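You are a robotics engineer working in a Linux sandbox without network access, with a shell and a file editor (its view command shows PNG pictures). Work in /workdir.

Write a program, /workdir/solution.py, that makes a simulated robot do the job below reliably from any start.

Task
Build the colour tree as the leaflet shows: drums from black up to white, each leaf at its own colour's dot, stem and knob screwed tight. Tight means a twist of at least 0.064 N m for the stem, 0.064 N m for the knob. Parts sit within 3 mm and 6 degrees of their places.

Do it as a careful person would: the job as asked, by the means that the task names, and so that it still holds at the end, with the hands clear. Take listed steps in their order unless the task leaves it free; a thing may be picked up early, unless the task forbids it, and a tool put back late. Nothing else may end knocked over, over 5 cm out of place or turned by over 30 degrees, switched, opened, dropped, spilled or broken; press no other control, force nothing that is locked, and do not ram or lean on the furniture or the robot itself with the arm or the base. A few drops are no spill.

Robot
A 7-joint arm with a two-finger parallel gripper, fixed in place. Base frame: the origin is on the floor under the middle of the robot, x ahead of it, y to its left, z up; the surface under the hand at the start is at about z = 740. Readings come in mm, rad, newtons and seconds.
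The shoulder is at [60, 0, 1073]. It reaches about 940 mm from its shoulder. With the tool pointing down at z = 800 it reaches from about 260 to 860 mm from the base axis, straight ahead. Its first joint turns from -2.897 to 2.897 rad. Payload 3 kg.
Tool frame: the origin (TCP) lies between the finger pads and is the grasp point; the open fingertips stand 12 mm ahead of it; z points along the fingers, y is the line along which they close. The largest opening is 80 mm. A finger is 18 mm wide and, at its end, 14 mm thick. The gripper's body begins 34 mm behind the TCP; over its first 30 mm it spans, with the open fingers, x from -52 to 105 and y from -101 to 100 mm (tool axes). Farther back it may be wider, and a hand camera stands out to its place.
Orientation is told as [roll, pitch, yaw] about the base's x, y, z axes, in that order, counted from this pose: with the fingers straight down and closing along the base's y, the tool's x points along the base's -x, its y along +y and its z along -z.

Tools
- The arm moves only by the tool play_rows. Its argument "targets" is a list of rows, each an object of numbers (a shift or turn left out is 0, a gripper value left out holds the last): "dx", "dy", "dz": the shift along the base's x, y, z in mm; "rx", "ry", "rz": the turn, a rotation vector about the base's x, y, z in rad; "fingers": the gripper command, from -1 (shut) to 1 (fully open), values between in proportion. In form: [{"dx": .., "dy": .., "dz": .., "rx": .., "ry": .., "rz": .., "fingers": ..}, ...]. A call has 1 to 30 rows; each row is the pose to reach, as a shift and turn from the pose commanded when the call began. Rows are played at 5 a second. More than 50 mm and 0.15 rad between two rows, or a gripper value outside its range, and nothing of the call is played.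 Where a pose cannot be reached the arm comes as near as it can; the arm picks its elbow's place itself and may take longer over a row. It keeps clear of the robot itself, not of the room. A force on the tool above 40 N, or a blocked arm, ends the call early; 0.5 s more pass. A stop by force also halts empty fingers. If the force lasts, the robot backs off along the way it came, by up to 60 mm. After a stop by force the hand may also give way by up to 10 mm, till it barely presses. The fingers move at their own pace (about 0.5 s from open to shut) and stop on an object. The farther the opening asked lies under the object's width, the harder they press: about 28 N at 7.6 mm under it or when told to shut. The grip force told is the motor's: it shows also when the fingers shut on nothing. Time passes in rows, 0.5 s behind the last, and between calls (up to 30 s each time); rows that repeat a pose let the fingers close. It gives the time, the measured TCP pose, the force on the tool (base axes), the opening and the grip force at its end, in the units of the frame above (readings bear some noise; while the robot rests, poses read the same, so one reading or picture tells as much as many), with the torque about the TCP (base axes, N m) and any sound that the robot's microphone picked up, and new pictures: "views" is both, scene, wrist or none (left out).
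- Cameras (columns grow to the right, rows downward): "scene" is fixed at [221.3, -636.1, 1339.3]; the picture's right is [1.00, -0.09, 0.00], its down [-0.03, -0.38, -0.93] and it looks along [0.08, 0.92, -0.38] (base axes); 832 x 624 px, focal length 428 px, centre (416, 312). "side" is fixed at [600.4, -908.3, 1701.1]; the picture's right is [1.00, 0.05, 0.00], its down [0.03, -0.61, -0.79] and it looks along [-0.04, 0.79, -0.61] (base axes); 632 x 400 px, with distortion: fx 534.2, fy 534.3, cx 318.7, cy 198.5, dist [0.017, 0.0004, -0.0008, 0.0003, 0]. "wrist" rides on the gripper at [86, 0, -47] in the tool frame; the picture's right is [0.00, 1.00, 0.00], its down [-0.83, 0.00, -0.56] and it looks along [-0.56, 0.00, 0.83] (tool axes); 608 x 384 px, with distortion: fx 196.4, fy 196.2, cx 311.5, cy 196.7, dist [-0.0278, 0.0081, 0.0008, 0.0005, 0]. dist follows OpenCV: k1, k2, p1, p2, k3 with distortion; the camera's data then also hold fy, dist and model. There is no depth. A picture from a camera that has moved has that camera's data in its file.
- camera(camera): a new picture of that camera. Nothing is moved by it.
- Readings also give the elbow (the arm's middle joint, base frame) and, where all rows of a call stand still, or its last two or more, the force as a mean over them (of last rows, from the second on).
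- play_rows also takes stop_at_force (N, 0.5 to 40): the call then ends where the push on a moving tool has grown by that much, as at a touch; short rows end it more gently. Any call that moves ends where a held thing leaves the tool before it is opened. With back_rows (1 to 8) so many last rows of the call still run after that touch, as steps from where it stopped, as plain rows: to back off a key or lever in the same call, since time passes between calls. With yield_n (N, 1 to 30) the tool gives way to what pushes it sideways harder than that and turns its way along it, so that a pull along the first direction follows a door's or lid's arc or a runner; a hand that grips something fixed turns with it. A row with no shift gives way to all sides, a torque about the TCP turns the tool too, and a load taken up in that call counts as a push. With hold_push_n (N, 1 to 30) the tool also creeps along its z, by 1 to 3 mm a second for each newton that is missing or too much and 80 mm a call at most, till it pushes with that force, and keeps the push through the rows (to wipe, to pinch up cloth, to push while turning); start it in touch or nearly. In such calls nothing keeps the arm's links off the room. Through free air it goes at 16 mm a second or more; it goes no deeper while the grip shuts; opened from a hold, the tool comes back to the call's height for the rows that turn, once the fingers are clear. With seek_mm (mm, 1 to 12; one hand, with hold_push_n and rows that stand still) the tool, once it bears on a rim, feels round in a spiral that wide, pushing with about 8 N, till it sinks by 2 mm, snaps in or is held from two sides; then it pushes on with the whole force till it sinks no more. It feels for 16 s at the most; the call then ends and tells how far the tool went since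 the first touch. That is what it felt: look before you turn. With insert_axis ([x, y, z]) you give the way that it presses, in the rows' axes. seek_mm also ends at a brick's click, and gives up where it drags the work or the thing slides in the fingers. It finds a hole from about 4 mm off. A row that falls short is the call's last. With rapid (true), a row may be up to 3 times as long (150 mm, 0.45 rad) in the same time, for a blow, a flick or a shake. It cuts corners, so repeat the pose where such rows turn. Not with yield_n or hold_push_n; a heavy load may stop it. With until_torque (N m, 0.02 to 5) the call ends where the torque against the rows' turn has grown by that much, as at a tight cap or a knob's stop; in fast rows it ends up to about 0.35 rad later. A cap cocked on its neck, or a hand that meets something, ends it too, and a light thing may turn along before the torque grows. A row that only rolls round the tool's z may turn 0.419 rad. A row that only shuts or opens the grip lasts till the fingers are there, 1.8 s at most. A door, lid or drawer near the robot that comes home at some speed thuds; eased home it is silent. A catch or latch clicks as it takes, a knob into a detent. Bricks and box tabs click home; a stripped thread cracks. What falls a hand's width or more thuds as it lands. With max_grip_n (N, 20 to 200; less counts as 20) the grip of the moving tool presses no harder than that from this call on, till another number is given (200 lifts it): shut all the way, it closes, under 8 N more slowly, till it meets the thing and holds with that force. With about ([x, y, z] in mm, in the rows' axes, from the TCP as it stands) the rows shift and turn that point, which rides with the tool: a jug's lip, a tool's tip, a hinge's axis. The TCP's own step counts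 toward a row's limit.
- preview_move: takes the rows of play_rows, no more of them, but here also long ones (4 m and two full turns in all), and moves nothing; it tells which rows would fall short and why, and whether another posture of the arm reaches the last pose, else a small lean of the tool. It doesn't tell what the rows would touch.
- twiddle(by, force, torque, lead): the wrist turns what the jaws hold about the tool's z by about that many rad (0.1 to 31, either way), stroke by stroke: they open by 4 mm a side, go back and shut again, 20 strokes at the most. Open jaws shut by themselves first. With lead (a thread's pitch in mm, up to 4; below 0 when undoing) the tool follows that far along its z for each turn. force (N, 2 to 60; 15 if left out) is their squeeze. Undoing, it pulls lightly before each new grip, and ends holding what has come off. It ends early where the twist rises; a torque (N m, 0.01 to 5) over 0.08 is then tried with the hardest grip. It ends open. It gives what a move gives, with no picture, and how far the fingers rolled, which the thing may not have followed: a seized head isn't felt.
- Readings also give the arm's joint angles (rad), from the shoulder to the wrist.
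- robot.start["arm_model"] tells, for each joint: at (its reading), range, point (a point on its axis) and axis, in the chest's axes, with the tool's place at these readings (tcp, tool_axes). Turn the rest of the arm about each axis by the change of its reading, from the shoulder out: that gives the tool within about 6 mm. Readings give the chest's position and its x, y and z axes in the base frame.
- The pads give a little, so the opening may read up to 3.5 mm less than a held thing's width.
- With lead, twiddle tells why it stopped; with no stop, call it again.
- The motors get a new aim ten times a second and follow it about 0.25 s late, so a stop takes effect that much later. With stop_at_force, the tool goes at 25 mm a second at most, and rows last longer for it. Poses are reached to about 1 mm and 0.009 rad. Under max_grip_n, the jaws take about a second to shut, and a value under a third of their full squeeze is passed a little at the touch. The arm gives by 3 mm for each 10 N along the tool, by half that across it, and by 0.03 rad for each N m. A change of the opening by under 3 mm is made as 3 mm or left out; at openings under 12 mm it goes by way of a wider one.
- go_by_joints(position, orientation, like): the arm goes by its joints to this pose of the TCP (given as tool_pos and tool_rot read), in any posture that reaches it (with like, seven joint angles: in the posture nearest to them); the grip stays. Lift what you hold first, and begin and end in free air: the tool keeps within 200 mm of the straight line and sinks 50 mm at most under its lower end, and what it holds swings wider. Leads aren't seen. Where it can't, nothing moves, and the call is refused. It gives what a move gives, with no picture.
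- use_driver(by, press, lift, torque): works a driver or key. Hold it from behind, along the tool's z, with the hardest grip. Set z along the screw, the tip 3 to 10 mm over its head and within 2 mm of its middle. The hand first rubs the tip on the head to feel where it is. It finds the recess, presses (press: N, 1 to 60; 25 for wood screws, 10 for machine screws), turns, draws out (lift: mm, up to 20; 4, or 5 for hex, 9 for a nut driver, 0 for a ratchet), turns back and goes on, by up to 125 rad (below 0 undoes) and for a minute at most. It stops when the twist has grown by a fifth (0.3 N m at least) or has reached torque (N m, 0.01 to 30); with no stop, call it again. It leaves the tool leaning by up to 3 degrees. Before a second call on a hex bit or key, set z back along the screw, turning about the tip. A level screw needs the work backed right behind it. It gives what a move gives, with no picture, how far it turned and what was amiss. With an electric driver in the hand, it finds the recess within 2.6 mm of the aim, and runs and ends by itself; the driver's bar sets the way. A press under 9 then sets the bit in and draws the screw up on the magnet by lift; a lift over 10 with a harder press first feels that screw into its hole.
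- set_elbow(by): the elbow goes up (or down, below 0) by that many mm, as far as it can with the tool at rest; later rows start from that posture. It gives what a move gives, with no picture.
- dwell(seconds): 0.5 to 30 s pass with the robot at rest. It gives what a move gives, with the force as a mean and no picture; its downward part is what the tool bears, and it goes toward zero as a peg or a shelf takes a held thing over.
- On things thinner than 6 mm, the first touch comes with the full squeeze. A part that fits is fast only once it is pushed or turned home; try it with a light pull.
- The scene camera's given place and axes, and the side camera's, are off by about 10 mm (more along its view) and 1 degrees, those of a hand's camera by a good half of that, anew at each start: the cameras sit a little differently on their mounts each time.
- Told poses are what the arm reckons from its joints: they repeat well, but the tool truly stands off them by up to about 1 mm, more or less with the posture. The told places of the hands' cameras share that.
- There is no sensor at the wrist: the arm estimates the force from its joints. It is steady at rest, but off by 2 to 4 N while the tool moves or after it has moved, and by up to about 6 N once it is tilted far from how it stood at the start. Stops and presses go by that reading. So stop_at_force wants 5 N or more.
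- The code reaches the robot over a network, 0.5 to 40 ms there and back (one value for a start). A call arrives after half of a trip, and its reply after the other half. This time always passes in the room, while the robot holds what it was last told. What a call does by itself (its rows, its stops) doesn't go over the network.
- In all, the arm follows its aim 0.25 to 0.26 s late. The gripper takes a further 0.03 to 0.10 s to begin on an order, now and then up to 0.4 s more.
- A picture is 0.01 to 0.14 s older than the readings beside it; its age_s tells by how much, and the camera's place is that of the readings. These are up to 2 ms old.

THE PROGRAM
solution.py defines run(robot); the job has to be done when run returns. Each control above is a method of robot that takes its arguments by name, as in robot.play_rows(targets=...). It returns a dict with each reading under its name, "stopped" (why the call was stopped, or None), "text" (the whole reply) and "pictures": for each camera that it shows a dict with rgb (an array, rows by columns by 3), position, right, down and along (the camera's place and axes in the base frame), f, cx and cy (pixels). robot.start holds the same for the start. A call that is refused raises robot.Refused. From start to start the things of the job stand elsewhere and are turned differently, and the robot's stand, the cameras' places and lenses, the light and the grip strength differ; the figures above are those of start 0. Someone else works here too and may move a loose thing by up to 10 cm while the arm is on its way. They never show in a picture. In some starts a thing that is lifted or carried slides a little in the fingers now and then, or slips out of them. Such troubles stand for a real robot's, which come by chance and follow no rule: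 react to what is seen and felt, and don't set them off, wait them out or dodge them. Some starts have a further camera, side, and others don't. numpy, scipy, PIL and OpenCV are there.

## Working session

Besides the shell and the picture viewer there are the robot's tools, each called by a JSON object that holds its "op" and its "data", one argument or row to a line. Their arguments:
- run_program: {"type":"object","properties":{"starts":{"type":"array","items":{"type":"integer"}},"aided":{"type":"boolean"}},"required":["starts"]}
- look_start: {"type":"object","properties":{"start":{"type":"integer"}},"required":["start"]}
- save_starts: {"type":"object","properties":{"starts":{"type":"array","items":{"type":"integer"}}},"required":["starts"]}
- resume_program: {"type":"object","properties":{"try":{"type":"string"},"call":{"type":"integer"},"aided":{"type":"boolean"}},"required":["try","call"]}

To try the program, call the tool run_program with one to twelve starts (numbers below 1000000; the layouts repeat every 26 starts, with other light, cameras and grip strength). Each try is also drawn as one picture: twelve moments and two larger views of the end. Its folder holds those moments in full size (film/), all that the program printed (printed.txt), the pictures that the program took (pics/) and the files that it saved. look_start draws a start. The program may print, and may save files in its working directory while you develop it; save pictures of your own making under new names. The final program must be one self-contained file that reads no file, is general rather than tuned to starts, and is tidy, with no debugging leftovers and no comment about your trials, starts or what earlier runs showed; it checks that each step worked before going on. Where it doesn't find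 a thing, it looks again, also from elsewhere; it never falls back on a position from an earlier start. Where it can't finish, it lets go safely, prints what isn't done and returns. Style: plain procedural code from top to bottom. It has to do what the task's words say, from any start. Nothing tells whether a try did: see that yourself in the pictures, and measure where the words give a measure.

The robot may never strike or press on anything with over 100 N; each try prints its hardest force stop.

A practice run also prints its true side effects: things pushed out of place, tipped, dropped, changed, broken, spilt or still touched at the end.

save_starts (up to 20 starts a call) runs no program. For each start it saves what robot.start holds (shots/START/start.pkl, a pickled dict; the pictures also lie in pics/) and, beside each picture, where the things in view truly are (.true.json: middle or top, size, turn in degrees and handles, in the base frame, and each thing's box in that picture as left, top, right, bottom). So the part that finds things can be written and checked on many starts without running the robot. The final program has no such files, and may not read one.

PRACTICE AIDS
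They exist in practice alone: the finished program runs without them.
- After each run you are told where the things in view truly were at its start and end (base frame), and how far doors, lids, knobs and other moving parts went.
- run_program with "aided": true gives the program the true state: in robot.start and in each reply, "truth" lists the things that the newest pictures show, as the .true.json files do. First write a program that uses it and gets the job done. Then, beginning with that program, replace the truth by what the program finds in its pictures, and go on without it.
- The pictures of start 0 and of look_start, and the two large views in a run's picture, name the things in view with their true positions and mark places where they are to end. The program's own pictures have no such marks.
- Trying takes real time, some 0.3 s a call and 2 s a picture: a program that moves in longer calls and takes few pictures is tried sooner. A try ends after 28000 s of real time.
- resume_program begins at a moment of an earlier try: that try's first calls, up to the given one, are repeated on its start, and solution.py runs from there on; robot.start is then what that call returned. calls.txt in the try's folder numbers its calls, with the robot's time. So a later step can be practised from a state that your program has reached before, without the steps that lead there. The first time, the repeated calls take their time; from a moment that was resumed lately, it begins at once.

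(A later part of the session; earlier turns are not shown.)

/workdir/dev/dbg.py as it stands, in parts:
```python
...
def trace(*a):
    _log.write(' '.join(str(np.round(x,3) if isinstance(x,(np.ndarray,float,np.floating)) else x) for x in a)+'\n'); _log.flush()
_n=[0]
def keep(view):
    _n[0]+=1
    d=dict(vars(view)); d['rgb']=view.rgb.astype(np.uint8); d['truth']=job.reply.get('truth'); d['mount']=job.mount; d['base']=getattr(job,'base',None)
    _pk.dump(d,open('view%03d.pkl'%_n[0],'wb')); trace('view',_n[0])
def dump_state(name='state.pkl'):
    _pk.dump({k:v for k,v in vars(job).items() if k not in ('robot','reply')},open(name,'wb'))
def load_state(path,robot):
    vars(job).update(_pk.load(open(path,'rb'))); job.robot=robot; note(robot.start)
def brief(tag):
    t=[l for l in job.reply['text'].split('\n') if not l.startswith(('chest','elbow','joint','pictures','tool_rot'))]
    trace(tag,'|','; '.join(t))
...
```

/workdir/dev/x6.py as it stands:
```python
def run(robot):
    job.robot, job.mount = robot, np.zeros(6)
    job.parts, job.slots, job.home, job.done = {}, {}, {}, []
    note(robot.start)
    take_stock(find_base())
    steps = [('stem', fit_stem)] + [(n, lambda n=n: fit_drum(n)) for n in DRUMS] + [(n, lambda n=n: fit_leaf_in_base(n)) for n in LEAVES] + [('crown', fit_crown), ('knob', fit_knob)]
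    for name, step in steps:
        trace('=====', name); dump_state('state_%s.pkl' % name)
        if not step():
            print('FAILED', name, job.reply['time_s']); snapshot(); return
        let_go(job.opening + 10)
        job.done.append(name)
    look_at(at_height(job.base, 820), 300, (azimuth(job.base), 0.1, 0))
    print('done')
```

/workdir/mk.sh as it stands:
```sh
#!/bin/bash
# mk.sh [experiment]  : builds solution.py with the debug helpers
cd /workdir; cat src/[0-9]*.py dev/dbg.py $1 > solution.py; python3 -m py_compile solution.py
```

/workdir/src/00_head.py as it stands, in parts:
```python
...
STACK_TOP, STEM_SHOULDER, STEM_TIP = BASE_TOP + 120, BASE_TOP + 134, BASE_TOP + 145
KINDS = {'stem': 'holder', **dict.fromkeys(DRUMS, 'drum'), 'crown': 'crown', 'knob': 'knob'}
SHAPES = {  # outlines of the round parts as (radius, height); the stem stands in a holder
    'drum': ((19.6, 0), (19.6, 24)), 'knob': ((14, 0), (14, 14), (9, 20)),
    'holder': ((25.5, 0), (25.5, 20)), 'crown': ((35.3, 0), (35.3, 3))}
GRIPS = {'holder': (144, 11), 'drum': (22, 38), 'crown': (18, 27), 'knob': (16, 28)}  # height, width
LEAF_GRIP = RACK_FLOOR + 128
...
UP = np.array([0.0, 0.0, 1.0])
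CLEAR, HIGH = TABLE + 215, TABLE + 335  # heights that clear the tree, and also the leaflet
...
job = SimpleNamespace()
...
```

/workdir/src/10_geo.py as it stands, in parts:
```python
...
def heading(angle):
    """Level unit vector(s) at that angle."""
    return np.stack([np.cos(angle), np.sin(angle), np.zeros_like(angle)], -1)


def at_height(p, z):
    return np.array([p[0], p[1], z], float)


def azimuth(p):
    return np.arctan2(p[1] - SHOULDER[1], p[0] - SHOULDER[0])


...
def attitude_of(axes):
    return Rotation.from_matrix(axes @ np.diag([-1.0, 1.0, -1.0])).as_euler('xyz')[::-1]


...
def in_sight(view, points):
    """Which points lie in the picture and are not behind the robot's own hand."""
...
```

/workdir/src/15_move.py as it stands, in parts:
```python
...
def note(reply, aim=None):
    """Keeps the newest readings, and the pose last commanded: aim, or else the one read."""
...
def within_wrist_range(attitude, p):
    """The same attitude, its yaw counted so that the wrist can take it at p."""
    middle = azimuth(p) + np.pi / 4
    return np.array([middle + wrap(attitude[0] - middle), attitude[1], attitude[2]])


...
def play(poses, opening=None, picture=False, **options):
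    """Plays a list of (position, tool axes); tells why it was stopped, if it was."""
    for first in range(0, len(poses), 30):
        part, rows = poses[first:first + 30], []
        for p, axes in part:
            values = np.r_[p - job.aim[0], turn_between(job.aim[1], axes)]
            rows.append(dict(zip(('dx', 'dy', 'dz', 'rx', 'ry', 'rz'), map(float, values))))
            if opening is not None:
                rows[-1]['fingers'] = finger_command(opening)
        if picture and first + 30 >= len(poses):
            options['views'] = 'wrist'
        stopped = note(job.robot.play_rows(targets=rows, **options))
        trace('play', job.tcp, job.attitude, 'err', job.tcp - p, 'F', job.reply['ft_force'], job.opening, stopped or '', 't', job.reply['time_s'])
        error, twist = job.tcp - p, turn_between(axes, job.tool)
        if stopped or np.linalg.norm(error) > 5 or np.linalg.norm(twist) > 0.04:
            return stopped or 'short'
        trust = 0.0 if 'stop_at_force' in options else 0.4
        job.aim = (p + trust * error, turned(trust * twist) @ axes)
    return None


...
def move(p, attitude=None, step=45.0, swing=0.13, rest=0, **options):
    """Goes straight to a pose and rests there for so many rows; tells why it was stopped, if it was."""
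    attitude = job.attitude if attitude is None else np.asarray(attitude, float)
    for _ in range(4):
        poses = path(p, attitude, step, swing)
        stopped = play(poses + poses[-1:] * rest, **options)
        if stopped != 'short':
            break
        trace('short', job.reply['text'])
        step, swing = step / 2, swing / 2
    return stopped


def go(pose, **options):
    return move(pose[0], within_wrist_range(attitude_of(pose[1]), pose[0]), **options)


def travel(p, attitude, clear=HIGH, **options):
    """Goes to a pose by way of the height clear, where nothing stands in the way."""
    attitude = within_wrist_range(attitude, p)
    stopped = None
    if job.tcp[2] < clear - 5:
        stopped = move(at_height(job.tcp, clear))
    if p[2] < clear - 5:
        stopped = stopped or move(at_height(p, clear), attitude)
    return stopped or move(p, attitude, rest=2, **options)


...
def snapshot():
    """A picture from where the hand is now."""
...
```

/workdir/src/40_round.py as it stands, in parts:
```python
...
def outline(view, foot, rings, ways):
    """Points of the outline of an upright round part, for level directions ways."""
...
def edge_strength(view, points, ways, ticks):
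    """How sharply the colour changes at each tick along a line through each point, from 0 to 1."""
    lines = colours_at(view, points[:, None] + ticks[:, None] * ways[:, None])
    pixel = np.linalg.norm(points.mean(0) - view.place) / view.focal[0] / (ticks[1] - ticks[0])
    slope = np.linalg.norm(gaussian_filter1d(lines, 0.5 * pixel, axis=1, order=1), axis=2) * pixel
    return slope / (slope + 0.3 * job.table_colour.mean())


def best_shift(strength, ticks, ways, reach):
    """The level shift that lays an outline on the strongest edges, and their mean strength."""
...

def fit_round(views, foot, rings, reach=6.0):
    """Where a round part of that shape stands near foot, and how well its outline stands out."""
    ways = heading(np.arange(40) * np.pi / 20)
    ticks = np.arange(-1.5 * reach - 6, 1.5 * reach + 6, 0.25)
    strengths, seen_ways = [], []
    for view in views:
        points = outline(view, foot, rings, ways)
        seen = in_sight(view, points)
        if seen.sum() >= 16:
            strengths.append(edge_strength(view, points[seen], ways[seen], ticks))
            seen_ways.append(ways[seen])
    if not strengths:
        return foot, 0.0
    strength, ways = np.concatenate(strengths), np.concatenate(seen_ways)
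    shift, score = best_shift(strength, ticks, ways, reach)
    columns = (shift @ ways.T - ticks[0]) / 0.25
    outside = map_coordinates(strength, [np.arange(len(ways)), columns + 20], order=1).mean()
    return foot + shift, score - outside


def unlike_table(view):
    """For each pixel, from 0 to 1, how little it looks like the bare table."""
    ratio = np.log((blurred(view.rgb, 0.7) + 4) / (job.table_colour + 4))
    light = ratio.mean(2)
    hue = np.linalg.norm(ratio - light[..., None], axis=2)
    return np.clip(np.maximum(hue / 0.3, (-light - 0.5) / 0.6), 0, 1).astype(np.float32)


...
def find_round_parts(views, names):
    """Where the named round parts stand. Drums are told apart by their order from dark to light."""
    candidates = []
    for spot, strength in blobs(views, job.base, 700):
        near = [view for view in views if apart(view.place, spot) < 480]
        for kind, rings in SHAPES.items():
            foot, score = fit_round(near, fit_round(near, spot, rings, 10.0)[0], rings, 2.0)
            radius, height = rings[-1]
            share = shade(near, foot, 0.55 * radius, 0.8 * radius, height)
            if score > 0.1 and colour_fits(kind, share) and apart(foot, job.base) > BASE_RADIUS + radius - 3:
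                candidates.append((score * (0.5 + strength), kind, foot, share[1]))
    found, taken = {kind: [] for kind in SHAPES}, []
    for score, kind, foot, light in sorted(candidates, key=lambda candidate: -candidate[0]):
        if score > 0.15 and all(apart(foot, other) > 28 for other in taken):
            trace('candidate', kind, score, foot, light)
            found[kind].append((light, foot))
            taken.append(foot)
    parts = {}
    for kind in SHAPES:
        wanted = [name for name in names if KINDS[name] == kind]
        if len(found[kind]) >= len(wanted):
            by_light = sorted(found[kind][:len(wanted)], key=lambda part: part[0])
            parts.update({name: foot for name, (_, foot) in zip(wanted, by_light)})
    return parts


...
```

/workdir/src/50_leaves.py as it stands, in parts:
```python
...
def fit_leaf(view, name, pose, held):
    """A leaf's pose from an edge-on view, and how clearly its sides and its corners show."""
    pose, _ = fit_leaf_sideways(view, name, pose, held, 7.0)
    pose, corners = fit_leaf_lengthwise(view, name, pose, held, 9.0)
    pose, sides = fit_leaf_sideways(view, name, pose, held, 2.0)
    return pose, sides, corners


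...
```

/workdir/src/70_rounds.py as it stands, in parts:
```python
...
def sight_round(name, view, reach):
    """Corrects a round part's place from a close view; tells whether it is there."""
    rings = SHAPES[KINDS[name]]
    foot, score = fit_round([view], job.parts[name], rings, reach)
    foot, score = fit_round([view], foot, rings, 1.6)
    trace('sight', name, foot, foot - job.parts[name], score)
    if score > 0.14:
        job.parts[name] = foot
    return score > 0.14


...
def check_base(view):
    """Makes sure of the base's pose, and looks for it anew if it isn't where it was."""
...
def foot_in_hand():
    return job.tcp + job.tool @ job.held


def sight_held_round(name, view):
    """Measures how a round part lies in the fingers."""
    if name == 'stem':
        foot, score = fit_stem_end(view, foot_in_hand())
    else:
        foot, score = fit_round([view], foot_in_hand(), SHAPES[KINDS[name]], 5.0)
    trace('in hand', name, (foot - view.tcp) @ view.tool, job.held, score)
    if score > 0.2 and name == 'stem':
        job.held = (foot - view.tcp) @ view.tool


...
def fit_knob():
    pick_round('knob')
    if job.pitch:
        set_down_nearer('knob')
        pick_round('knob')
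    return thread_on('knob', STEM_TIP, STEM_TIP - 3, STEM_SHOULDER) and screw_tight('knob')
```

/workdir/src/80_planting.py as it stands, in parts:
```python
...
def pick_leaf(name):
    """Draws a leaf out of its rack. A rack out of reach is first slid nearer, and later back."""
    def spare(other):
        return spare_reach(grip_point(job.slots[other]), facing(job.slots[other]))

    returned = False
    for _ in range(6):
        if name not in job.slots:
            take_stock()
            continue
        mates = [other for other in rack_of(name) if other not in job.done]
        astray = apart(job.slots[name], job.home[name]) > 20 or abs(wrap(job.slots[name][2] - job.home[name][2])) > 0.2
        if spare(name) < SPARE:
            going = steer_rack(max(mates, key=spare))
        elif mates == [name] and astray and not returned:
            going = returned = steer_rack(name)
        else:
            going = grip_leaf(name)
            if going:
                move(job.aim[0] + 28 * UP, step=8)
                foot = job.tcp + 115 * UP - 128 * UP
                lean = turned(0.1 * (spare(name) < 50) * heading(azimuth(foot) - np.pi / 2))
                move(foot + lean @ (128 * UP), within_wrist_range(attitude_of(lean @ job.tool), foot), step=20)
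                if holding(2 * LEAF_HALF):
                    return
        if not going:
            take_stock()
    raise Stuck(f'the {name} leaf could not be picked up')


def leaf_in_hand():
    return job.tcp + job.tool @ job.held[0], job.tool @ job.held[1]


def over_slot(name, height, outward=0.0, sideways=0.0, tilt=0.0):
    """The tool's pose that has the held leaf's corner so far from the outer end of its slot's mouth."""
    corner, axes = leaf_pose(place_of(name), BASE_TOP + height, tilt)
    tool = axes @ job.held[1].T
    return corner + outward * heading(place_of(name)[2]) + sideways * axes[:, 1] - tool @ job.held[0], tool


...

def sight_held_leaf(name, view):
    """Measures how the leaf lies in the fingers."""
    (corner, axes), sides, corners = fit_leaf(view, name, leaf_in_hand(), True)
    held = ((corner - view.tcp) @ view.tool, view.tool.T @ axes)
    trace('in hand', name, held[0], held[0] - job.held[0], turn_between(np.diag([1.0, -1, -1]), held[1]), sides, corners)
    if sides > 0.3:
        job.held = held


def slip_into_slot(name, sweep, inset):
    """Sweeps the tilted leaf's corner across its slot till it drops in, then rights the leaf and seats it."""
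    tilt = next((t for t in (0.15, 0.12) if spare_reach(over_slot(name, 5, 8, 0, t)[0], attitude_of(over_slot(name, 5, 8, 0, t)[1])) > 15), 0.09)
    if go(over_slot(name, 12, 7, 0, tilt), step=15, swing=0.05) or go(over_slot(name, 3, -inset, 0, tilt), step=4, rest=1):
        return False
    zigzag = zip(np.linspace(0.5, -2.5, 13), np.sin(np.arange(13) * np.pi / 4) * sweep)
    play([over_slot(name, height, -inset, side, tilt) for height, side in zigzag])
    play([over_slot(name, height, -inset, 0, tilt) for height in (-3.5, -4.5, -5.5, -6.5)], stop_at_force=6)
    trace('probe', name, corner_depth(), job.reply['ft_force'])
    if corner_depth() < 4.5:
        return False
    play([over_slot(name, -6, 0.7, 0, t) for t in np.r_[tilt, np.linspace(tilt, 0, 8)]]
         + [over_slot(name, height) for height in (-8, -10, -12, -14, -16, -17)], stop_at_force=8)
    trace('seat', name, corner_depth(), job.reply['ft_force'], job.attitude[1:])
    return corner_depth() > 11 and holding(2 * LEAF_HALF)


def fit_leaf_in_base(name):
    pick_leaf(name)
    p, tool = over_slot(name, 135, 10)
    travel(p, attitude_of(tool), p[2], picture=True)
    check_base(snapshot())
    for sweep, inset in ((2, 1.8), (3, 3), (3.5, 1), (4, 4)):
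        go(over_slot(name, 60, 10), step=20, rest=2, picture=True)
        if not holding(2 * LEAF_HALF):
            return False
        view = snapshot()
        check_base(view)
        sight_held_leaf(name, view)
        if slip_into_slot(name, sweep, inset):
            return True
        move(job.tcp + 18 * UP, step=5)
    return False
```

View /workdir/v/a.png

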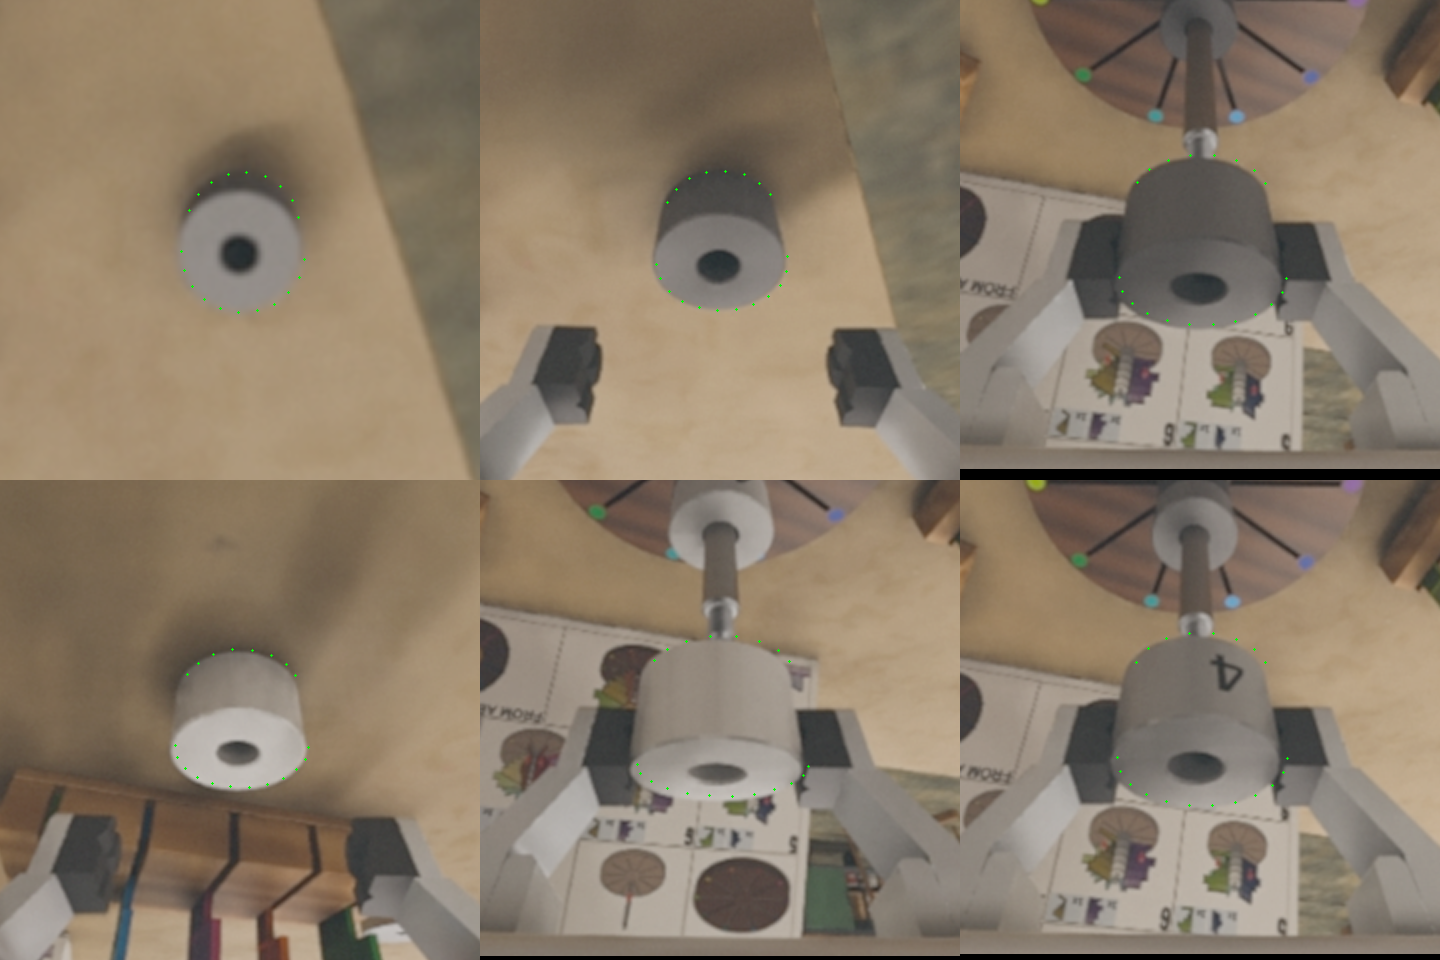

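```bash
cd /workdir && python3 - <<'E'
import re
def sub(f,a,b,cnt=1):
    s=open(f).read(); assert a in s,(f,a); open(f,'w').write(s.replace(a,b) if cnt==0 else s.replace(a,b,cnt))
sub('src/00_head.py',"""    'drum': ((19.6, 0), (19.6, 24)), 'knob': ((14, 0), (14, 14), (9, 20)),
    'holder': ((25.5, 0), (25.5, 20)), 'crown': ((35.3, 0), (35.3, 3))}
""","""    'drum': ((19.8, 0), (19.8, 24)), 'knob': ((13.9, 0), (15.1, 13.5), (13.4, 19), (7, 23)),
    'holder': ((25.5, 0), (25.5, 20)), 'crown': ((35.8, 0), (35.8, 3.5))}
CIRCLES = {'drum': ((19.8, 24), (6.2, 24)), 'crown': ((6.3, 14),), 'knob': (), 'holder': ()}  # edges on top
""")
sub('src/40_round.py',open('src/40_round.py').read().split('def fit_round')[1].split('def unlike_table')[0],'''(views, foot, kind, reach):
    """Where a round part of that kind stands near foot, and how well its outline stands out."""
    ring = heading(np.arange(40) * np.pi / 20)
    ticks = np.arange(-1.5 * reach - 6, 1.5 * reach + 6, 0.25)
    circles = [foot + radius * ring + height * UP for radius, height in CIRCLES[kind] if radius > reach]
    strength, ways, rim = [], [], []
    for view in views:
        for k, points in enumerate([outline(view, foot, SHAPES[kind], ring)] + circles):
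            seen = in_sight(view, points)
            if seen.sum() >= 16:
                strength.append(edge_strength(view, points[seen], ring[seen], ticks))
                ways.append(ring[seen])
                rim += [k == 0] * seen.sum()
    if not any(rim):
        return foot, 0.0
    strength, ways = np.concatenate(strength), np.concatenate(ways)
    shift = best_shift(strength, ticks, ways, reach)[0]
    rows, columns = np.flatnonzero(rim), (ways[rim] @ shift - ticks[0]) / 0.25
    on, outside = (map_coordinates(strength, [rows, columns + out], order=1).mean() for out in (0, 20))
    return foot + shift, on - outside


''')
sub('src/40_round.py',"fit_round(near, fit_round(near, spot, rings, 10.0)[0], rings, 2.0)","fit_round(near, fit_round(near, spot, kind, 10.0)[0], kind, 2.0)")
sub('src/40_round.py',"radius, height = rings[-1]","radius, height = max(rings)")
sub('src/70_rounds.py',"""    rings = SHAPES[KINDS[name]]
    foot, score = fit_round([view], job.parts[name], rings, reach)
    foot, score = fit_round([view], foot, rings, 1.6)
""","""    foot, score = fit_round([view], job.parts[name], KINDS[name], reach)
    foot, score = fit_round([view], foot, KINDS[name], 2.4)
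""")
sub('src/70_rounds.py',"""        foot, score = fit_round([view], foot_in_hand(), SHAPES[KINDS[name]], 5.0)
""","""        foot, score = fit_round([view], foot_in_hand(), KINDS[name], 6.0)
        foot, score = fit_round([view], foot, KINDS[name], 1.6)
""")
sub('src/70_rounds.py',"if score > 0.2 and name == 'stem':","if score > 0.1:")
sub('src/70_rounds.py',"STEM_TIP, STEM_TIP - 3, STEM_SHOULDER)","STEM_TIP, STEM_TIP - 1.2, STEM_SHOULDER)")
sub('src/15_move.py','''def travel(p, attitude, clear=HIGH, **options):
    """Goes to a pose by way of the height clear, where nothing stands in the way."""
    attitude = within_wrist_range(attitude, p)
    stopped = None
    if job.tcp[2] < clear - 5:
        stopped = move(at_height(job.tcp, clear))
    if p[2] < clear - 5:
        stopped = stopped or move(at_height(p, clear), attitude)
    return stopped or move(p, attitude, rest=2, **options)
''','''def raise_elbow():
    """Brings an elbow that has wandered sideways back over the hand, which stays where it is."""
    joints = job.reply['joint angles']
    if abs(joints[2]) > 0.3:
        toward = azimuth(job.tcp)
        like = [toward, joints[1], 0.0, joints[3], 0.0, joints[5], toward - job.attitude[0]]
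        try:
            note(job.robot.go_by_joints(position=job.tcp.tolist(), orientation=job.reply['tool_rot'], like=like))
        except job.robot.Refused:
            note(job.robot.set_elbow(by=100))
        trace('elbow', np.array(joints), np.array(job.reply['joint angles']), job.tcp, job.attitude, job.reply['time_s'])


def travel(p, attitude, clear=HIGH, **options):
    """Goes to a pose by way of the height clear, where nothing stands in the way."""
    attitude = within_wrist_range(attitude, p)
    stopped = job.tcp[2] < clear - 5 and move(at_height(job.tcp, clear))
    stopped = stopped or move(at_height(p, max(p[2], clear)), attitude)
    raise_elbow()
    return stopped or move(p, attitude, rest=2, **options)
''')
sub('src/15_move.py',"'t', job.reply['time_s'])","'t', job.reply['time_s'], 'q3', job.reply['joint angles'][2])")
sub('src/15_move.py',"job.opening, stopped or '', ","job.opening, (stopped or '')[:60], ")
sub('src/15_move.py',"trace('short', job.reply['text'])","trace('short', [l for l in job.reply['text'].split('\\n') if 'reach' in l or 'joint a' in l])")
# leaf: data collection
sub('src/80_planting.py',"""    if sides > 0.3:
        job.held = held
""","""    if sides > 0.3 and use:
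        job.held = (held[0] - [1.5, 0, -1], held[1])
""")
sub('src/80_planting.py',"def sight_held_leaf(name, view):","def sight_held_leaf(name, view, use=True):")
sub('src/80_planting.py',"(corner, axes), sides, corners = fit_leaf(view, name, leaf_in_hand(), True)","(corner, axes), sides, corners = fit_leaf(view, name, (view.tcp + view.tool @ [34, 0, 128], view.tool @ np.diag([1.0, -1, -1])), True)")
sub('src/80_planting.py',"held[0], held[0] - job.held[0], turn_between","held[0], turn_between")
sub('src/80_planting.py',"""            if going:
                move(job.aim[0] + 28""","""            if going:
                sight_held_leaf(name, snapshot(), False)
                move(job.aim[0] + 28""")
sub('src/80_planting.py',"""    p, tool = over_slot(name, 135, 10)
    travel(p, attitude_of(tool), p[2], picture=True)
    check_base(snapshot())
""","""    p, tool = over_slot(name, 135, 10, 9)
    travel(p, attitude_of(tool), p[2], picture=True)
    view = snapshot()
    check_base(view)
    sight_held_leaf(name, view, False)
""")
sub('src/80_planting.py',"go(over_slot(name, 60, 10), step=20","go(over_slot(name, 70, 12, 8), step=20")
sub('src/80_planting.py',"    if go(over_slot(name, 12, 7, 0, tilt)","    go(over_slot(name, 60, 10))\n    if go(over_slot(name, 12, 7, 0, tilt)")
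sub('dev/dbg.py',"trace('view',_n[0])\n","""trace('view',_n[0])
    for t in d['truth'] or []:
        if t['name'].replace(' colour leaf','').replace(' disc','')==getattr(job,'now',None):
            q=(np.array(t['centre'])-view.tcp)@view.tool
            if 'leaf' in t['name']: q=q+[34-t['size'][0]/2+34,0,66.5]
            trace('true',job.now,t['centre'],np.round(q,1),'tilt',t['tilt'],'yaw',t['yaw'],t['foot_top_z'])
""")
sub('dev/x6.py',"trace('=====', name);","trace('=====', name, job.reply['time_s']); job.now = name;")
sub('dev/x6.py',"        if not step():","        try: ok = step()\n        except Stuck as e: print(e); ok = False\n        if not ok:")
E
cd dev && sed -n 1,40p r3.py
```

```text
from lib import *
import lib
C=[]
def tr(*a): C.append(a)
lib.trace=tr
for r in R10+['009_start19']:
    vs=setup(r); T=truth_of(vs); T['crown']=T.get('crown disc')
    for use in (vs[:12],vs[:1]+vs[6:12]):
        C.clear(); t=time.time(); F=find_round_parts(use,list(KINDS))
        e={n[:5]:(round(apart(F[n],T[n]['centre']),1) if T.get(n) else F[n][:2].round().tolist()) if n in F else None for n in KINDS}
        used=[c for c in C if any(c[3] is f for f in F.values())]
        rest=[c for c in C if all(apart(c[3],f)>28 for f in F.values())]
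        dup=[c for c in C if c not in [] and any(apart(c[3],f)<=28 and KINDS[n]!=c[1] for n,f in F.items())] if 0 else []
        print(r,len(use),'%.1fs'%(time.time()-t),' '.join('%s:%s'%kv for kv in e.items()),'| min %.2f'%min(c[2] for c in used),'rest',[(c[1],round(float(c[2]),2)) for c in rest[:3]],'light',np.sort([c[4] for c in used if c[1]=='drum']).round(2))
```

```bash
cd /workdir/dev && python3 r3.py 2>&1 | awk 'NR%2==1' | cut -c1-260; cd .. && ./mk.sh dev/x6.py
```

```text
010_start26 12 9.8s stem:[335.0, 454.0] black:2.3 dark :1.4 mid g:1.0 pale :2.6 white:1.7 crown:2.9 knob:[720.0, -61.0] | min 0.32 rest [] light [0.32 0.56 1.05 1.27 1.51]
010_start28 12 7.2s stem:[227.0, 593.0] black:2.8 dark :2.0 mid g:2.0 pale :3.5 white:1.4 crown:3.3 knob:[648.0, -61.0] | min 0.24 rest [] light [0.31 0.51 0.99 1.35 1.67]
010_start33 12 7.4s stem:[305.0, 533.0] black:0.6 dark :0.4 mid g:0.8 pale :1.3 white:0.6 crown:1.2 knob:[909.0, 79.0] | min 0.26 rest [] light [0.33 0.54 1.01 1.41 1.75]
010_start35 12 7.9s stem:[288.0, 556.0] black:2.6 dark :2.4 mid g:1.6 pale :2.8 white:2.4 crown:3.0 knob:[795.0, 92.0] | min 0.27 rest [] light [0.3  0.61 0.99 1.27 1.46]
010_start38 12 9.7s stem:[258.0, 700.0] black:1.4 dark :1.5 mid g:1.0 pale :1.4 white:1.5 crown:0.8 knob:[911.0, 20.0] | min 0.24 rest [] light [0.28 0.55 0.99 1.34 1.58]
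010_start39 12 7.2s stem:[33.0, 600.0] black:0.6 dark :0.7 mid g:0.9 pale :0.3 white:1.6 crown:1.4 knob:[615.0, 77.0] | min 0.28 rest [] light [0.36 0.52 0.99 1.34 1.68]
010_start40 12 7.8s stem:[175.0, 526.0] black:1.7 dark :1.2 mid g:1.4 pale :1.4 white:1.3 crown:1.6 knob:[724.0, -217.0] | min 0.27 rest [] light [0.31 0.57 1.03 1.39 1.77]
010_start43 12 9.7s stem:[299.0, 327.0] black:1.9 dark :2.0 mid g:1.9 pale :1.1 white:2.3 crown:1.4 knob:[845.0, -190.0] | min 0.23 rest [] light [0.3  0.49 1.01 1.36 1.77]
010_start47 12 7.7s stem:[190.0, 635.0] black:1.3 dark :2.3 mid g:2.2 pale :1.5 white:1.7 crown:1.5 knob:[725.0, -16.0] | min 0.32 rest [] light [0.3  0.58 0.99 1.34 1.64]
010_start50 12 8.7s stem:[346.0, 578.0] black:1.7 dark :0.6 mid g:0.2 pale :2.5 white:0.9 crown:2.0 knob:[943.0, -13.0] | min 0.32 rest [] light [0.3  0.51 0.96 1.39 1.81]
010_start51 12 8.2s stem:[559.0, 266.0] black:1.5 dark :2.1 mid g:1.5 pale :1.1 white:1.8 crown:2.4 knob:[449.0, -575.0] | min 0.31 rest [] light [0.33 0.53 1.08 1.41 1.71]
010_start56 12 10.4s stem:[148.0, 517.0] black:0.8 dark :1.8 mid g:2.5 pale :0.7 white:1.2 crown:1.5 knob:[758.0, -46.0] | min 0.23 rest [] light [0.29 0.61 1.   1.32 1.57]
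009_start19 12 7.5s stem:[258.0, 514.0] black:0.9 dark :1.9 mid g:2.0 pale :0.9 white:1.9 crown:1.0 knob:[865.0, -195.0] | min 0.25 rest [] light [0.38 0.55 1.   1.29 1.59]
```

{"op": "run_program", "data": {
  "starts": [3,4,5,10],
  "aided": true
}}

```text
start 3: the program ran to its end; ended at 321 s after 114 calls; force stops 0; side effects: tree drum3 is still touched; picture: runs/020_start3/film.png
truly, at the start (base frame, mm): red colour leaf middle [738.0, 218.0, 813.0], turned -168.0 degrees; orange colour leaf middle [325.0, 528.0, 813.0], turned -145.0 degrees; yellow colour leaf middle [754.0, 143.0, 813.0], turned -168.0 degrees; lime colour leaf middle [390.0, 434.0, 813.0], turned -145.0 degrees; green colour leaf middle [303.0, 559.0, 813.0], turned -145.0 degrees; teal colour leaf middle [754.0, 182.0, 813.0], turned -168.0 degrees; light blue colour leaf middle [368.0, 465.0, 813.0], turned -145.0 degrees; dark blue colour leaf middle [761.0, 106.0, 813.0], turned -168.0 degrees; purple colour leaf middle [731.0, 255.0, 813.0], turned -168.0 degrees; pink colour leaf middle [347.0, 496.0, 813.0], turned -145.0 degrees; black drum middle [680.0, 56.0, 752.0], turned 91.0 degrees; dark grey drum middle [360.0, 264.0, 752.0], turned -29.0 degrees; mid grey drum middle [132.0, 454.0, 752.0], turned 118.0 degrees; pale grey drum middle [549.0, 35.0, 752.0], turned -178.0 degrees; white drum middle [296.0, 375.0, 752.0], turned -100.0 degrees; crown disc middle [782.0, -124.0, 747.0], turned 23.0 degrees
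truly, at the end (base frame, mm): red colour leaf middle [738.0, 218.0, 813.0], turned -168.0 degrees; orange colour leaf middle [325.0, 528.0, 813.0], turned -145.0 degrees; yellow colour leaf middle [754.0, 143.0, 813.0], turned -168.0 degrees; lime colour leaf middle [390.0, 434.0, 813.0], turned -145.0 degrees; green colour leaf middle [303.0, 559.0, 813.0], turned -145.0 degrees; teal colour leaf middle [754.0, 182.0, 813.0], turned -168.0 degrees; light blue colour leaf middle [368.0, 465.0, 813.0], turned -145.0 degrees; dark blue colour leaf middle [761.0, 106.0, 813.0], turned -168.0 degrees; purple colour leaf middle [731.0, 255.0, 813.0], turned -168.0 degrees; pink colour leaf middle [347.0, 496.0, 813.0], turned -145.0 degrees; black drum middle [524.0, 311.0, 776.0], turned 135.0 degrees; dark grey drum middle [523.0, 311.0, 800.0], turned -36.0 degrees; mid grey drum middle [524.0, 311.0, 824.0], turned 70.0 degrees; pale grey drum middle [525.0, 312.0, 935.0], turned -149.0 degrees; white drum middle [296.0, 375.0, 752.0], turned -100.0 degrees; crown disc middle [782.0, -124.0, 747.0], turned 23.0 degrees
FAILED pale grey drum 321.4

start 4: the program ran to its end; ended at 530 s after 188 calls; force stops 0; side effects: none; picture: runs/020_start4/film.png
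truly, at the start (base frame, mm): red colour leaf middle [703.0, 142.0, 813.0], turned -118.0 degrees; orange colour leaf middle [355.0, 472.0, 813.0], turned -141.0 degrees; yellow colour leaf middle [770.0, 107.0, 813.0], turned -117.0 degrees; lime colour leaf middle [427.0, 384.0, 813.0], turned -141.0 degrees; green colour leaf middle [331.0, 502.0, 813.0], turned -141.0 degrees; teal colour leaf middle [741.0, 132.0, 813.0], turned -118.0 degrees; light blue colour leaf middle [403.0, 413.0, 813.0], turned -141.0 degrees; dark blue colour leaf middle [804.0, 89.0, 813.0], turned -118.0 degrees; purple colour leaf middle [669.0, 159.0, 813.0], turned -118.0 degrees; pink colour leaf middle [379.0, 443.0, 813.0], turned -141.0 degrees; black drum middle [550.0, -26.0, 752.0], turned -173.0 degrees; dark grey drum middle [290.0, 326.0, 752.0], turned -131.0 degrees; mid grey drum middle [225.0, 350.0, 752.0], turned -33.0 degrees; pale grey drum middle [474.0, 28.0, 752.0], turned -138.0 degrees; white drum middle [317.0, 178.0, 752.0], turned 76.0 degrees; crown disc middle [681.0, -156.0, 747.0], turned -158.0 degrees
truly, at the end (base frame, mm): red colour leaf middle [703.0, 142.0, 813.0], turned -118.0 degrees; orange colour leaf middle [355.0, 472.0, 813.0], turned -141.0 degrees; yellow colour leaf middle [770.0, 107.0, 813.0], turned -117.0 degrees; lime colour leaf middle [427.0, 384.0, 813.0], turned -141.0 degrees; green colour leaf middle [331.0, 502.0, 813.0], turned -141.0 degrees; teal colour leaf middle [741.0, 132.0, 813.0], turned -118.0 degrees; light blue colour leaf middle [403.0, 413.0, 813.0], turned -141.0 degrees; dark blue colour leaf middle [804.0, 89.0, 813.0], turned -118.0 degrees; purple colour leaf middle [669.0, 159.0, 813.0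], turned -118.0 degrees; pink colour leaf middle [379.0, 443.0, 813.0], turned -141.0 degrees; black drum middle [522.0, 240.0, 776.0], turned -142.0 degrees; dark grey drum middle [523.0, 241.0, 800.0], turned -115.0 degrees; mid grey drum middle [225.0, 350.0, 752.0], turned -33.0 degrees; pale grey drum middle [474.0, 28.0, 752.0], turned -138.0 degrees; white drum middle [317.0, 178.0, 752.0], turned 76.0 degrees; crown disc middle [681.0, -156.0, 747.0], turned -158.0 degrees
the mid grey drum could not be picked up
FAILED mid grey drum 529.7

start 5: the program ran to its end; ended at 510 s after 223 calls; force stops 0; side effects: tree leaf4 is still touched; picture: runs/020_start5/film.png
truly, at the start (base frame, mm): red colour leaf middle [731.0, 231.0, 813.0], turned -162.0 degrees; orange colour leaf middle [407.0, 591.0, 813.0], turned -160.0 degrees; yellow colour leaf middle [754.0, 159.0, 813.0], turned -162.0 degrees; lime colour leaf middle [447.0, 484.0, 813.0], turned -160.0 degrees; green colour leaf middle [394.0, 626.0, 813.0], turned -160.0 degrees; teal colour leaf middle [750.0, 197.0, 813.0], turned -162.0 degrees; light blue colour leaf middle [434.0, 520.0, 813.0], turned -160.0 degrees; dark blue colour leaf middle [765.0, 122.0, 813.0], turned -162.0 degrees; purple colour leaf middle [719.0, 267.0, 813.0], turned -162.0 degrees; pink colour leaf middle [421.0, 555.0, 813.0], turned -160.0 degrees; black drum middle [626.0, 60.0, 752.0], turned 68.0 degrees; dark grey drum middle [394.0, 257.0, 752.0], turned -56.0 degrees; mid grey drum middle [185.0, 457.0, 752.0], turned -148.0 degrees; pale grey drum middle [489.0, 159.0, 752.0], turned -176.0 degrees; white drum middle [316.0, 384.0, 752.0], turned -127.0 degrees; crown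 disc middle [705.0, -39.0, 747.0], turned 4.0 degrees
truly, at the end (base frame, mm): red colour leaf middle [731.0, 231.0, 813.0], turned -162.0 degrees; orange colour leaf middle [407.0, 591.0, 813.0], turned -160.0 degrees; yellow colour leaf middle [754.0, 159.0, 813.0], turned -162.0 degrees; lime colour leaf middle [447.0, 484.0, 813.0], turned -160.0 degrees; green colour leaf middle [635.0, 358.0, 847.0], turned 9.0 degrees; teal colour leaf middle [597.0, 388.0, 817.0], turned 45.0 degrees; light blue colour leaf middle [569.0, 411.0, 817.0], turned 81.0 degrees; dark blue colour leaf middle [765.0, 122.0, 813.0], turned -162.0 degrees; purple colour leaf middle [719.0, 267.0, 813.0], turned -162.0 degrees; pink colour leaf middle [421.0, 555.0, 813.0], turned -160.0 degrees; black drum middle [559.0, 346.0, 776.0], turned 96.0 degrees; dark grey drum middle [559.0, 347.0, 800.0], turned -59.0 degrees; mid grey drum middle [559.0, 347.0, 824.0], turned 169.0 degrees; pale grey drum middle [559.0, 347.0, 848.0], turned -162.0 degrees; white drum middle [558.0, 346.0, 872.0], turned -149.0 degrees; crown disc middle [705.0, -39.0, 747.0], turned 4.0 degrees
FAILED green 509.1

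start 10: the program ran to its end; ended at 726 s after 357 calls; force stops 0; side effects: tree leaf0 is still touched; picture: runs/020_start10/film.png
truly, at the start (base frame, mm): red colour leaf middle [670.0, 143.0, 813.0], turned -152.0 degrees; orange colour leaf middle [326.0, 532.0, 813.0], turned -149.0 degrees; yellow colour leaf middle [706.0, 76.0, 813.0], turned -152.0 degrees; lime colour leaf middle [386.0, 435.0, 813.0], turned -149.0 degrees; green colour leaf middle [307.0, 565.0, 813.0], turned -149.0 degrees; teal colour leaf middle [695.0, 113.0, 813.0], turned -152.0 degrees; light blue colour leaf middle [366.0, 468.0, 813.0], turned -149.0 degrees; dark blue colour leaf middle [724.0, 42.0, 813.0], turned -152.0 degrees; purple colour leaf middle [652.0, 176.0, 813.0], turned -152.0 degrees; pink colour leaf middle [346.0, 500.0, 813.0], turned -149.0 degrees; black drum middle [531.0, -28.0, 752.0], turned 43.0 degrees; dark grey drum middle [300.0, 234.0, 752.0], turned -101.0 degrees; mid grey drum middle [237.0, 397.0, 752.0], turned 48.0 degrees; pale grey drum middle [462.0, 16.0, 752.0], turned 70.0 degrees; white drum middle [320.0, 326.0, 752.0], turned -103.0 degrees; crown disc middle [859.0, 30.0, 747.0], turned -64.0 degrees
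truly, at the end (base frame, mm): red colour leaf middle [427.0, 215.0, 851.0], turned -134.0 degrees; orange colour leaf middle [326.0, 532.0, 813.0], turned -148.0 degrees; yellow colour leaf middle [518.0, 218.0, 817.0], turned -62.0 degrees; lime colour leaf middle [544.0, 245.0, 817.0], turned -26.0 degrees; green colour leaf middle [549.0, 285.0, 817.0], turned 10.0 degrees; teal colour leaf middle [525.0, 315.0, 817.0], turned 46.0 degrees; light blue colour leaf middle [494.0, 339.0, 817.0], turned 82.0 degrees; dark blue colour leaf middle [455.0, 331.0, 817.0], turned 118.0 degrees; purple colour leaf middle [427.0, 303.0, 817.0], turned 154.0 degrees; pink colour leaf middle [421.0, 260.0, 817.0], turned -170.0 degrees; black drum middle [485.0, 274.0, 776.0], turned 79.0 degrees; dark grey drum middle [485.0, 275.0, 800.0], turned -112.0 degrees; mid grey drum middle [485.0, 274.0, 824.0], turned 45.0 degrees; pale grey drum middle [485.0, 274.0, 848.0], turned 99.0 degrees; white drum middle [486.0, 274.0, 872.0], turned -121.0 degrees; crown disc middle [859.0, 30.0, 747.0], turned -64.0 degrees
FAILED red 725.5
```

```bash
cd /workdir && cat > lg.sh <<'E'
#!/bin/bash
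# lg.sh RUN PART [all] : the log of one part
if [ -z "$3" ]; then F="^play\|^view\|^lengthwise\|^candidate\|^stock\|^attitude\|^elbow"; else F="^lengthwise\|^candidate\|^stock"; fi
awk -v p="===== $2" 'index($0,"=====")==1{on=(index($0,p)==1)} on' runs/$1/log.txt | grep -v "$F" | cut -c1-210
E
chmod +x lg.sh; ./lg.sh 020_start3 "pale" | head -30; ./lg.sh 020_start4 "mid" | head -24; ./lg.sh 020_start5 "green"|head -30; ./lg.sh 020_start10 "red" | head -30
```

```text
===== pale grey drum 303.0
true pale grey drum [549.0, 35.0, 752.0] [  1.4  -1.9 202.8] tilt 0 yaw -178.0 [740.0, 764.0]
sight pale grey drum [550.007  34.804 740.   ] [ 0.5 -0.9  0. ] 0.361
true pale grey drum [549.0, 35.0, 752.0] [ 0.8  1.4 46. ] tilt 0 yaw -178.0 [740.0, 764.0]
sight pale grey drum [549.307  34.604 740.   ] [-0.7 -0.2  0. ] 0.243
held pale grey drum [-0.136 -0.    22.4  ] 37.8
true pale grey drum [525.0, 312.0, 935.0] [-0.6 -0.1 10.4] tilt 0 yaw -149.0 [923.0, 947.0]
base [524.269 311.253   0.152] [-0.167 -0.127 -0.001] 10 2 0.48
base [524.269 311.253   0.152] [-0.168 -0.127  0.013] 10 2 0.48
true pale grey drum [525.0, 312.0, 935.0] [-0.6 -0.1 10.4] tilt 0 yaw -149.0 [923.0, 947.0]
===== mid grey drum 286.9
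true mid grey drum [225.0, 350.0, 752.0] [  1.9  -2.9 202.8] tilt 0 yaw -33.0 [740.0, 764.0]
sight mid grey drum [222.571 350.121 740.   ] [ 0.3 -1.3  0. ] 0.129
true mid grey drum [225.0, 350.0, 752.0] [ 93.1 232.6 337.2] tilt 0 yaw -33.0 [740.0, 764.0]
true mid grey drum [225.0, 350.0, 752.0] [ 18.4  58.1 327.7] tilt 0 yaw -33.0 [740.0, 764.0]
true mid grey drum [225.0, 350.0, 752.0] [ 110.7 -115.2  338.7] tilt 0 yaw -33.0 [740.0, 764.0]
true mid grey drum [225.0, 350.0, 752.0] [261.   10.6 357.6] tilt 0 yaw -33.0 [740.0, 764.0]
true mid grey drum [225.0, 350.0, 752.0] [284.6 133.1 359.4] tilt 0 yaw -33.0 [740.0, 764.0]
true mid grey drum [225.0, 350.0, 752.0] [423.2 314.4 375.1] tilt 0 yaw -33.0 [740.0, 764.0]
true mid grey drum [225.0, 350.0, 752.0] [533.7 368.2 388.8] tilt 0 yaw -33.0 [740.0, 764.0]
true mid grey drum [225.0, 350.0, 752.0] [509.4 386.  387. ] tilt 0 yaw -33.0 [740.0, 764.0]
true mid grey drum [225.0, 350.0, 752.0] [240.5 352.9 356. ] tilt 0 yaw -33.0 [740.0, 764.0]
leaf yellow [0.404 0.174]
true mid grey drum [225.0, 350.0, 752.0] [  1.4  -3.3 203.6] tilt 0 yaw -33.0 [740.0, 764.0]
sight mid grey drum [222.804 349.799 740.   ] [ 0.7 -1.1  0. ] 0.137
true mid grey drum [225.0, 350.0, 752.0] [ 93.2 235.4 335.1] tilt 0 yaw -33.0 [740.0, 764.0]
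true mid grey drum [225.0, 350.0, 752.0] [ 18.6  56.8 327.9] tilt 0 yaw -33.0 [740.0, 764.0]
true mid grey drum [225.0, 350.0, 752.0] [ 111.8 -114.5  338.4] tilt 0 yaw -33.0 [740.0, 764.0]
true mid grey drum [225.0, 350.0, 752.0] [261.8  10.3 357.6] tilt 0 yaw -33.0 [740.0, 764.0]
true mid grey drum [225.0, 350.0, 752.0] [284.2 135.5 358.9] tilt 0 yaw -33.0 [740.0, 764.0]
true mid grey drum [225.0, 350.0, 752.0] [423.9 314.3 375.8] tilt 0 yaw -33.0 [740.0, 764.0]
true mid grey drum [225.0, 350.0, 752.0] [534.7 365.6 390.4] tilt 0 yaw -33.0 [740.0, 764.0]
true mid grey drum [225.0, 350.0, 752.0] [509.  386.5 387.6] tilt 0 yaw -33.0 [740.0, 764.0]
true mid grey drum [225.0, 350.0, 752.0] [243.1 353.8 353.5] tilt 0 yaw -33.0 [740.0, 764.0]
===== green 432.8
true green [394.0, 626.0, 813.0] [ 35.1  -2.1 168.4] tilt 0 yaw -160.0 [746.0, 879.0]
leaf green [435.404 642.028  -2.796] [ 1.533 -1.257 -6.298] 0.598 2.822 green
true green [394.0, 627.0, 813.0] [ 35.7  -0.4 127.5] tilt 0 yaw -160.0 [746.0, 879.0]
in hand green [ 35.425  -0.324 126.828] [0.006 0.005 0.   ] 0.522 2.304
true green [633.0, 369.0, 966.0] [ 35.3  -0.  128. ] tilt 0 yaw 9.0 [899.0, 1033.0]
base [559.373 347.81    0.153] [ 0.057 -0.188  0.   ] 8 7 0.235
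in hand green [ 37.425  -1.734 126.329] [0.002 0.005 0.   ] 0.452 2.046
true green [635.0, 368.0, 900.0] [ 35.1  -0.2 128. ] tilt 0 yaw 9.0 [834.0, 967.0]
base [559.41  347.845   0.153] [ 0.037  0.035 -0.   ] 7 7 0.076
in hand green [ 18.751  -1.195 134.27 ] [ 0.  -0.1  0. ] 0.349 1.989
probe green 5.933 [0.3, 0.1, -0.3]
seat green 7.291 [0.6, 0.0, 0.8] [ 0.096 -0.002]
true green [645.0, 368.0, 906.0] [ 35.6  -0.1 128.4] tilt 6 yaw 9.0 [836.0, 977.0]
base [559.597 347.915   0.153] [0.187 0.07  0.   ] 6 6 0.052
in hand green [ 19.665  -0.879 131.937] [-0.002 -0.085  0.   ] 0.334 1.603
probe green 3.944 [-1.7, 0.8, 3.1]
true green [646.0, 368.0, 905.0] [ 35.3   0.4 127.6] tilt 5 yaw 9.0 [835.0, 975.0]
base [559.248 347.917   0.153] [-0.349  0.002 -0.001] 6 6 0.066
in hand green [ 20.138  -1.363 132.198] [ 0.    -0.075  0.   ] 0.333 1.997
probe green 4.223 [-0.6, 0.6, 3.4]
true green [645.0, 368.0, 905.0] [ 35.3  -0.2 128. ] tilt 4 yaw 9.0 [835.0, 975.0]
base [559.321 348.028   0.154] [0.073 0.111 0.001] 6 6 0.101
in hand green [ 19.774  -1.526 133.572] [-0.001 -0.07   0.   ] 0.327 2.019
probe green 5.449 [0.2, 0.5, 0.7]
seat green 6.523 [-0.6, -0.2, 0.7] [0.068 0.003]
true green [635.0, 358.0, 847.0] [ 34.8   0.2 128.2] tilt 4 yaw 9.0 [778.0, 917.0]
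===== red 658.2
true red [670.0, 143.0, 813.0] [ 32.   -0.4 168.5] tilt 0 yaw -152.0 [746.0, 879.0]
leaf red [706.726 163.114  -2.646] [ 0.82   1.009 -6.277] 0.535 2.888 red
true red [670.0, 143.0, 813.0] [ 33.2   0.5 127.5] tilt 0 yaw -152.0 [746.0, 879.0]
in hand red [ 33.8     0.004 127.499] [ 0.009 -0.    -0.   ] 0.489 1.454
true red [439.0, 215.0, 966.0] [ 34.    0.7 127.8] tilt 0 yaw -134.0 [899.0, 1032.0]
base [484.993 274.727   0.178] [ 0.163 -0.329  0.004] 7 4 0.683
in hand red [ 20.31    0.224 133.543] [ 0.008 -0.05  -0.   ] 0.478 1.964
true red [437.0, 214.0, 900.0] [ 34.    0.1 128.3] tilt 0 yaw -134.0 [833.0, 967.0]
base [485.183 274.821   0.175] [ 0.19   0.094 -0.003] 4 4 0.078
in hand red [ 20.11    0.054 133.042] [ 0.008 -0.05  -0.   ] 0.405 1.968
probe red 4.503 [-0.5, 0.2, 4.0]
seat red 5.908 [0.7, 1.4, -0.1] [0.059 0.007]
true red [429.0, 205.0, 906.0] [ 34.8   0.6 127.8] tilt 3 yaw -134.0 [837.0, 975.0]
base [485.188 274.971   0.174] [ 0.005  0.15  -0.   ] 3 3 0.084
in hand red [ 20.942   0.331 132.902] [ 0.007 -0.045 -0.   ] 0.396 1.649
probe red 4.378 [-0.4, -1.3, 5.8]
true red [429.0, 205.0, 907.0] [ 34.5   0.8 127.5] tilt 3 yaw -134.0 [838.0, 975.0]
base [484.978 274.802   0.175] [-0.21  -0.17   0.001] 4 3 0.516
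in hand red [ 21.142   0.109 132.903] [ 0.008 -0.045 -0.   ] 0.385 1.683
probe red 4.601 [-0.6, 1.1, 3.8]
seat red 6.0 [0.4, 0.3, -0.4] [0.052 0.003]
true red [429.0, 205.0, 906.0] [ 34.8   0.3 127.6] tilt 3 yaw -134.0 [837.0, 975.0]
base [484.911 274.85    0.174] [-0.067  0.048 -0.001] 3 3 0.076
in hand red [ 22.435   0.468 132.468] [ 0.006 -0.03  -0.   ] 0.389 1.618
probe red 4.087 [0.6, 0.7, 0.2]
true red [427.0, 215.0, 851.0] [ 34.1   0.6 127.7] tilt 6 yaw -134.0 [780.0, 921.0]
```

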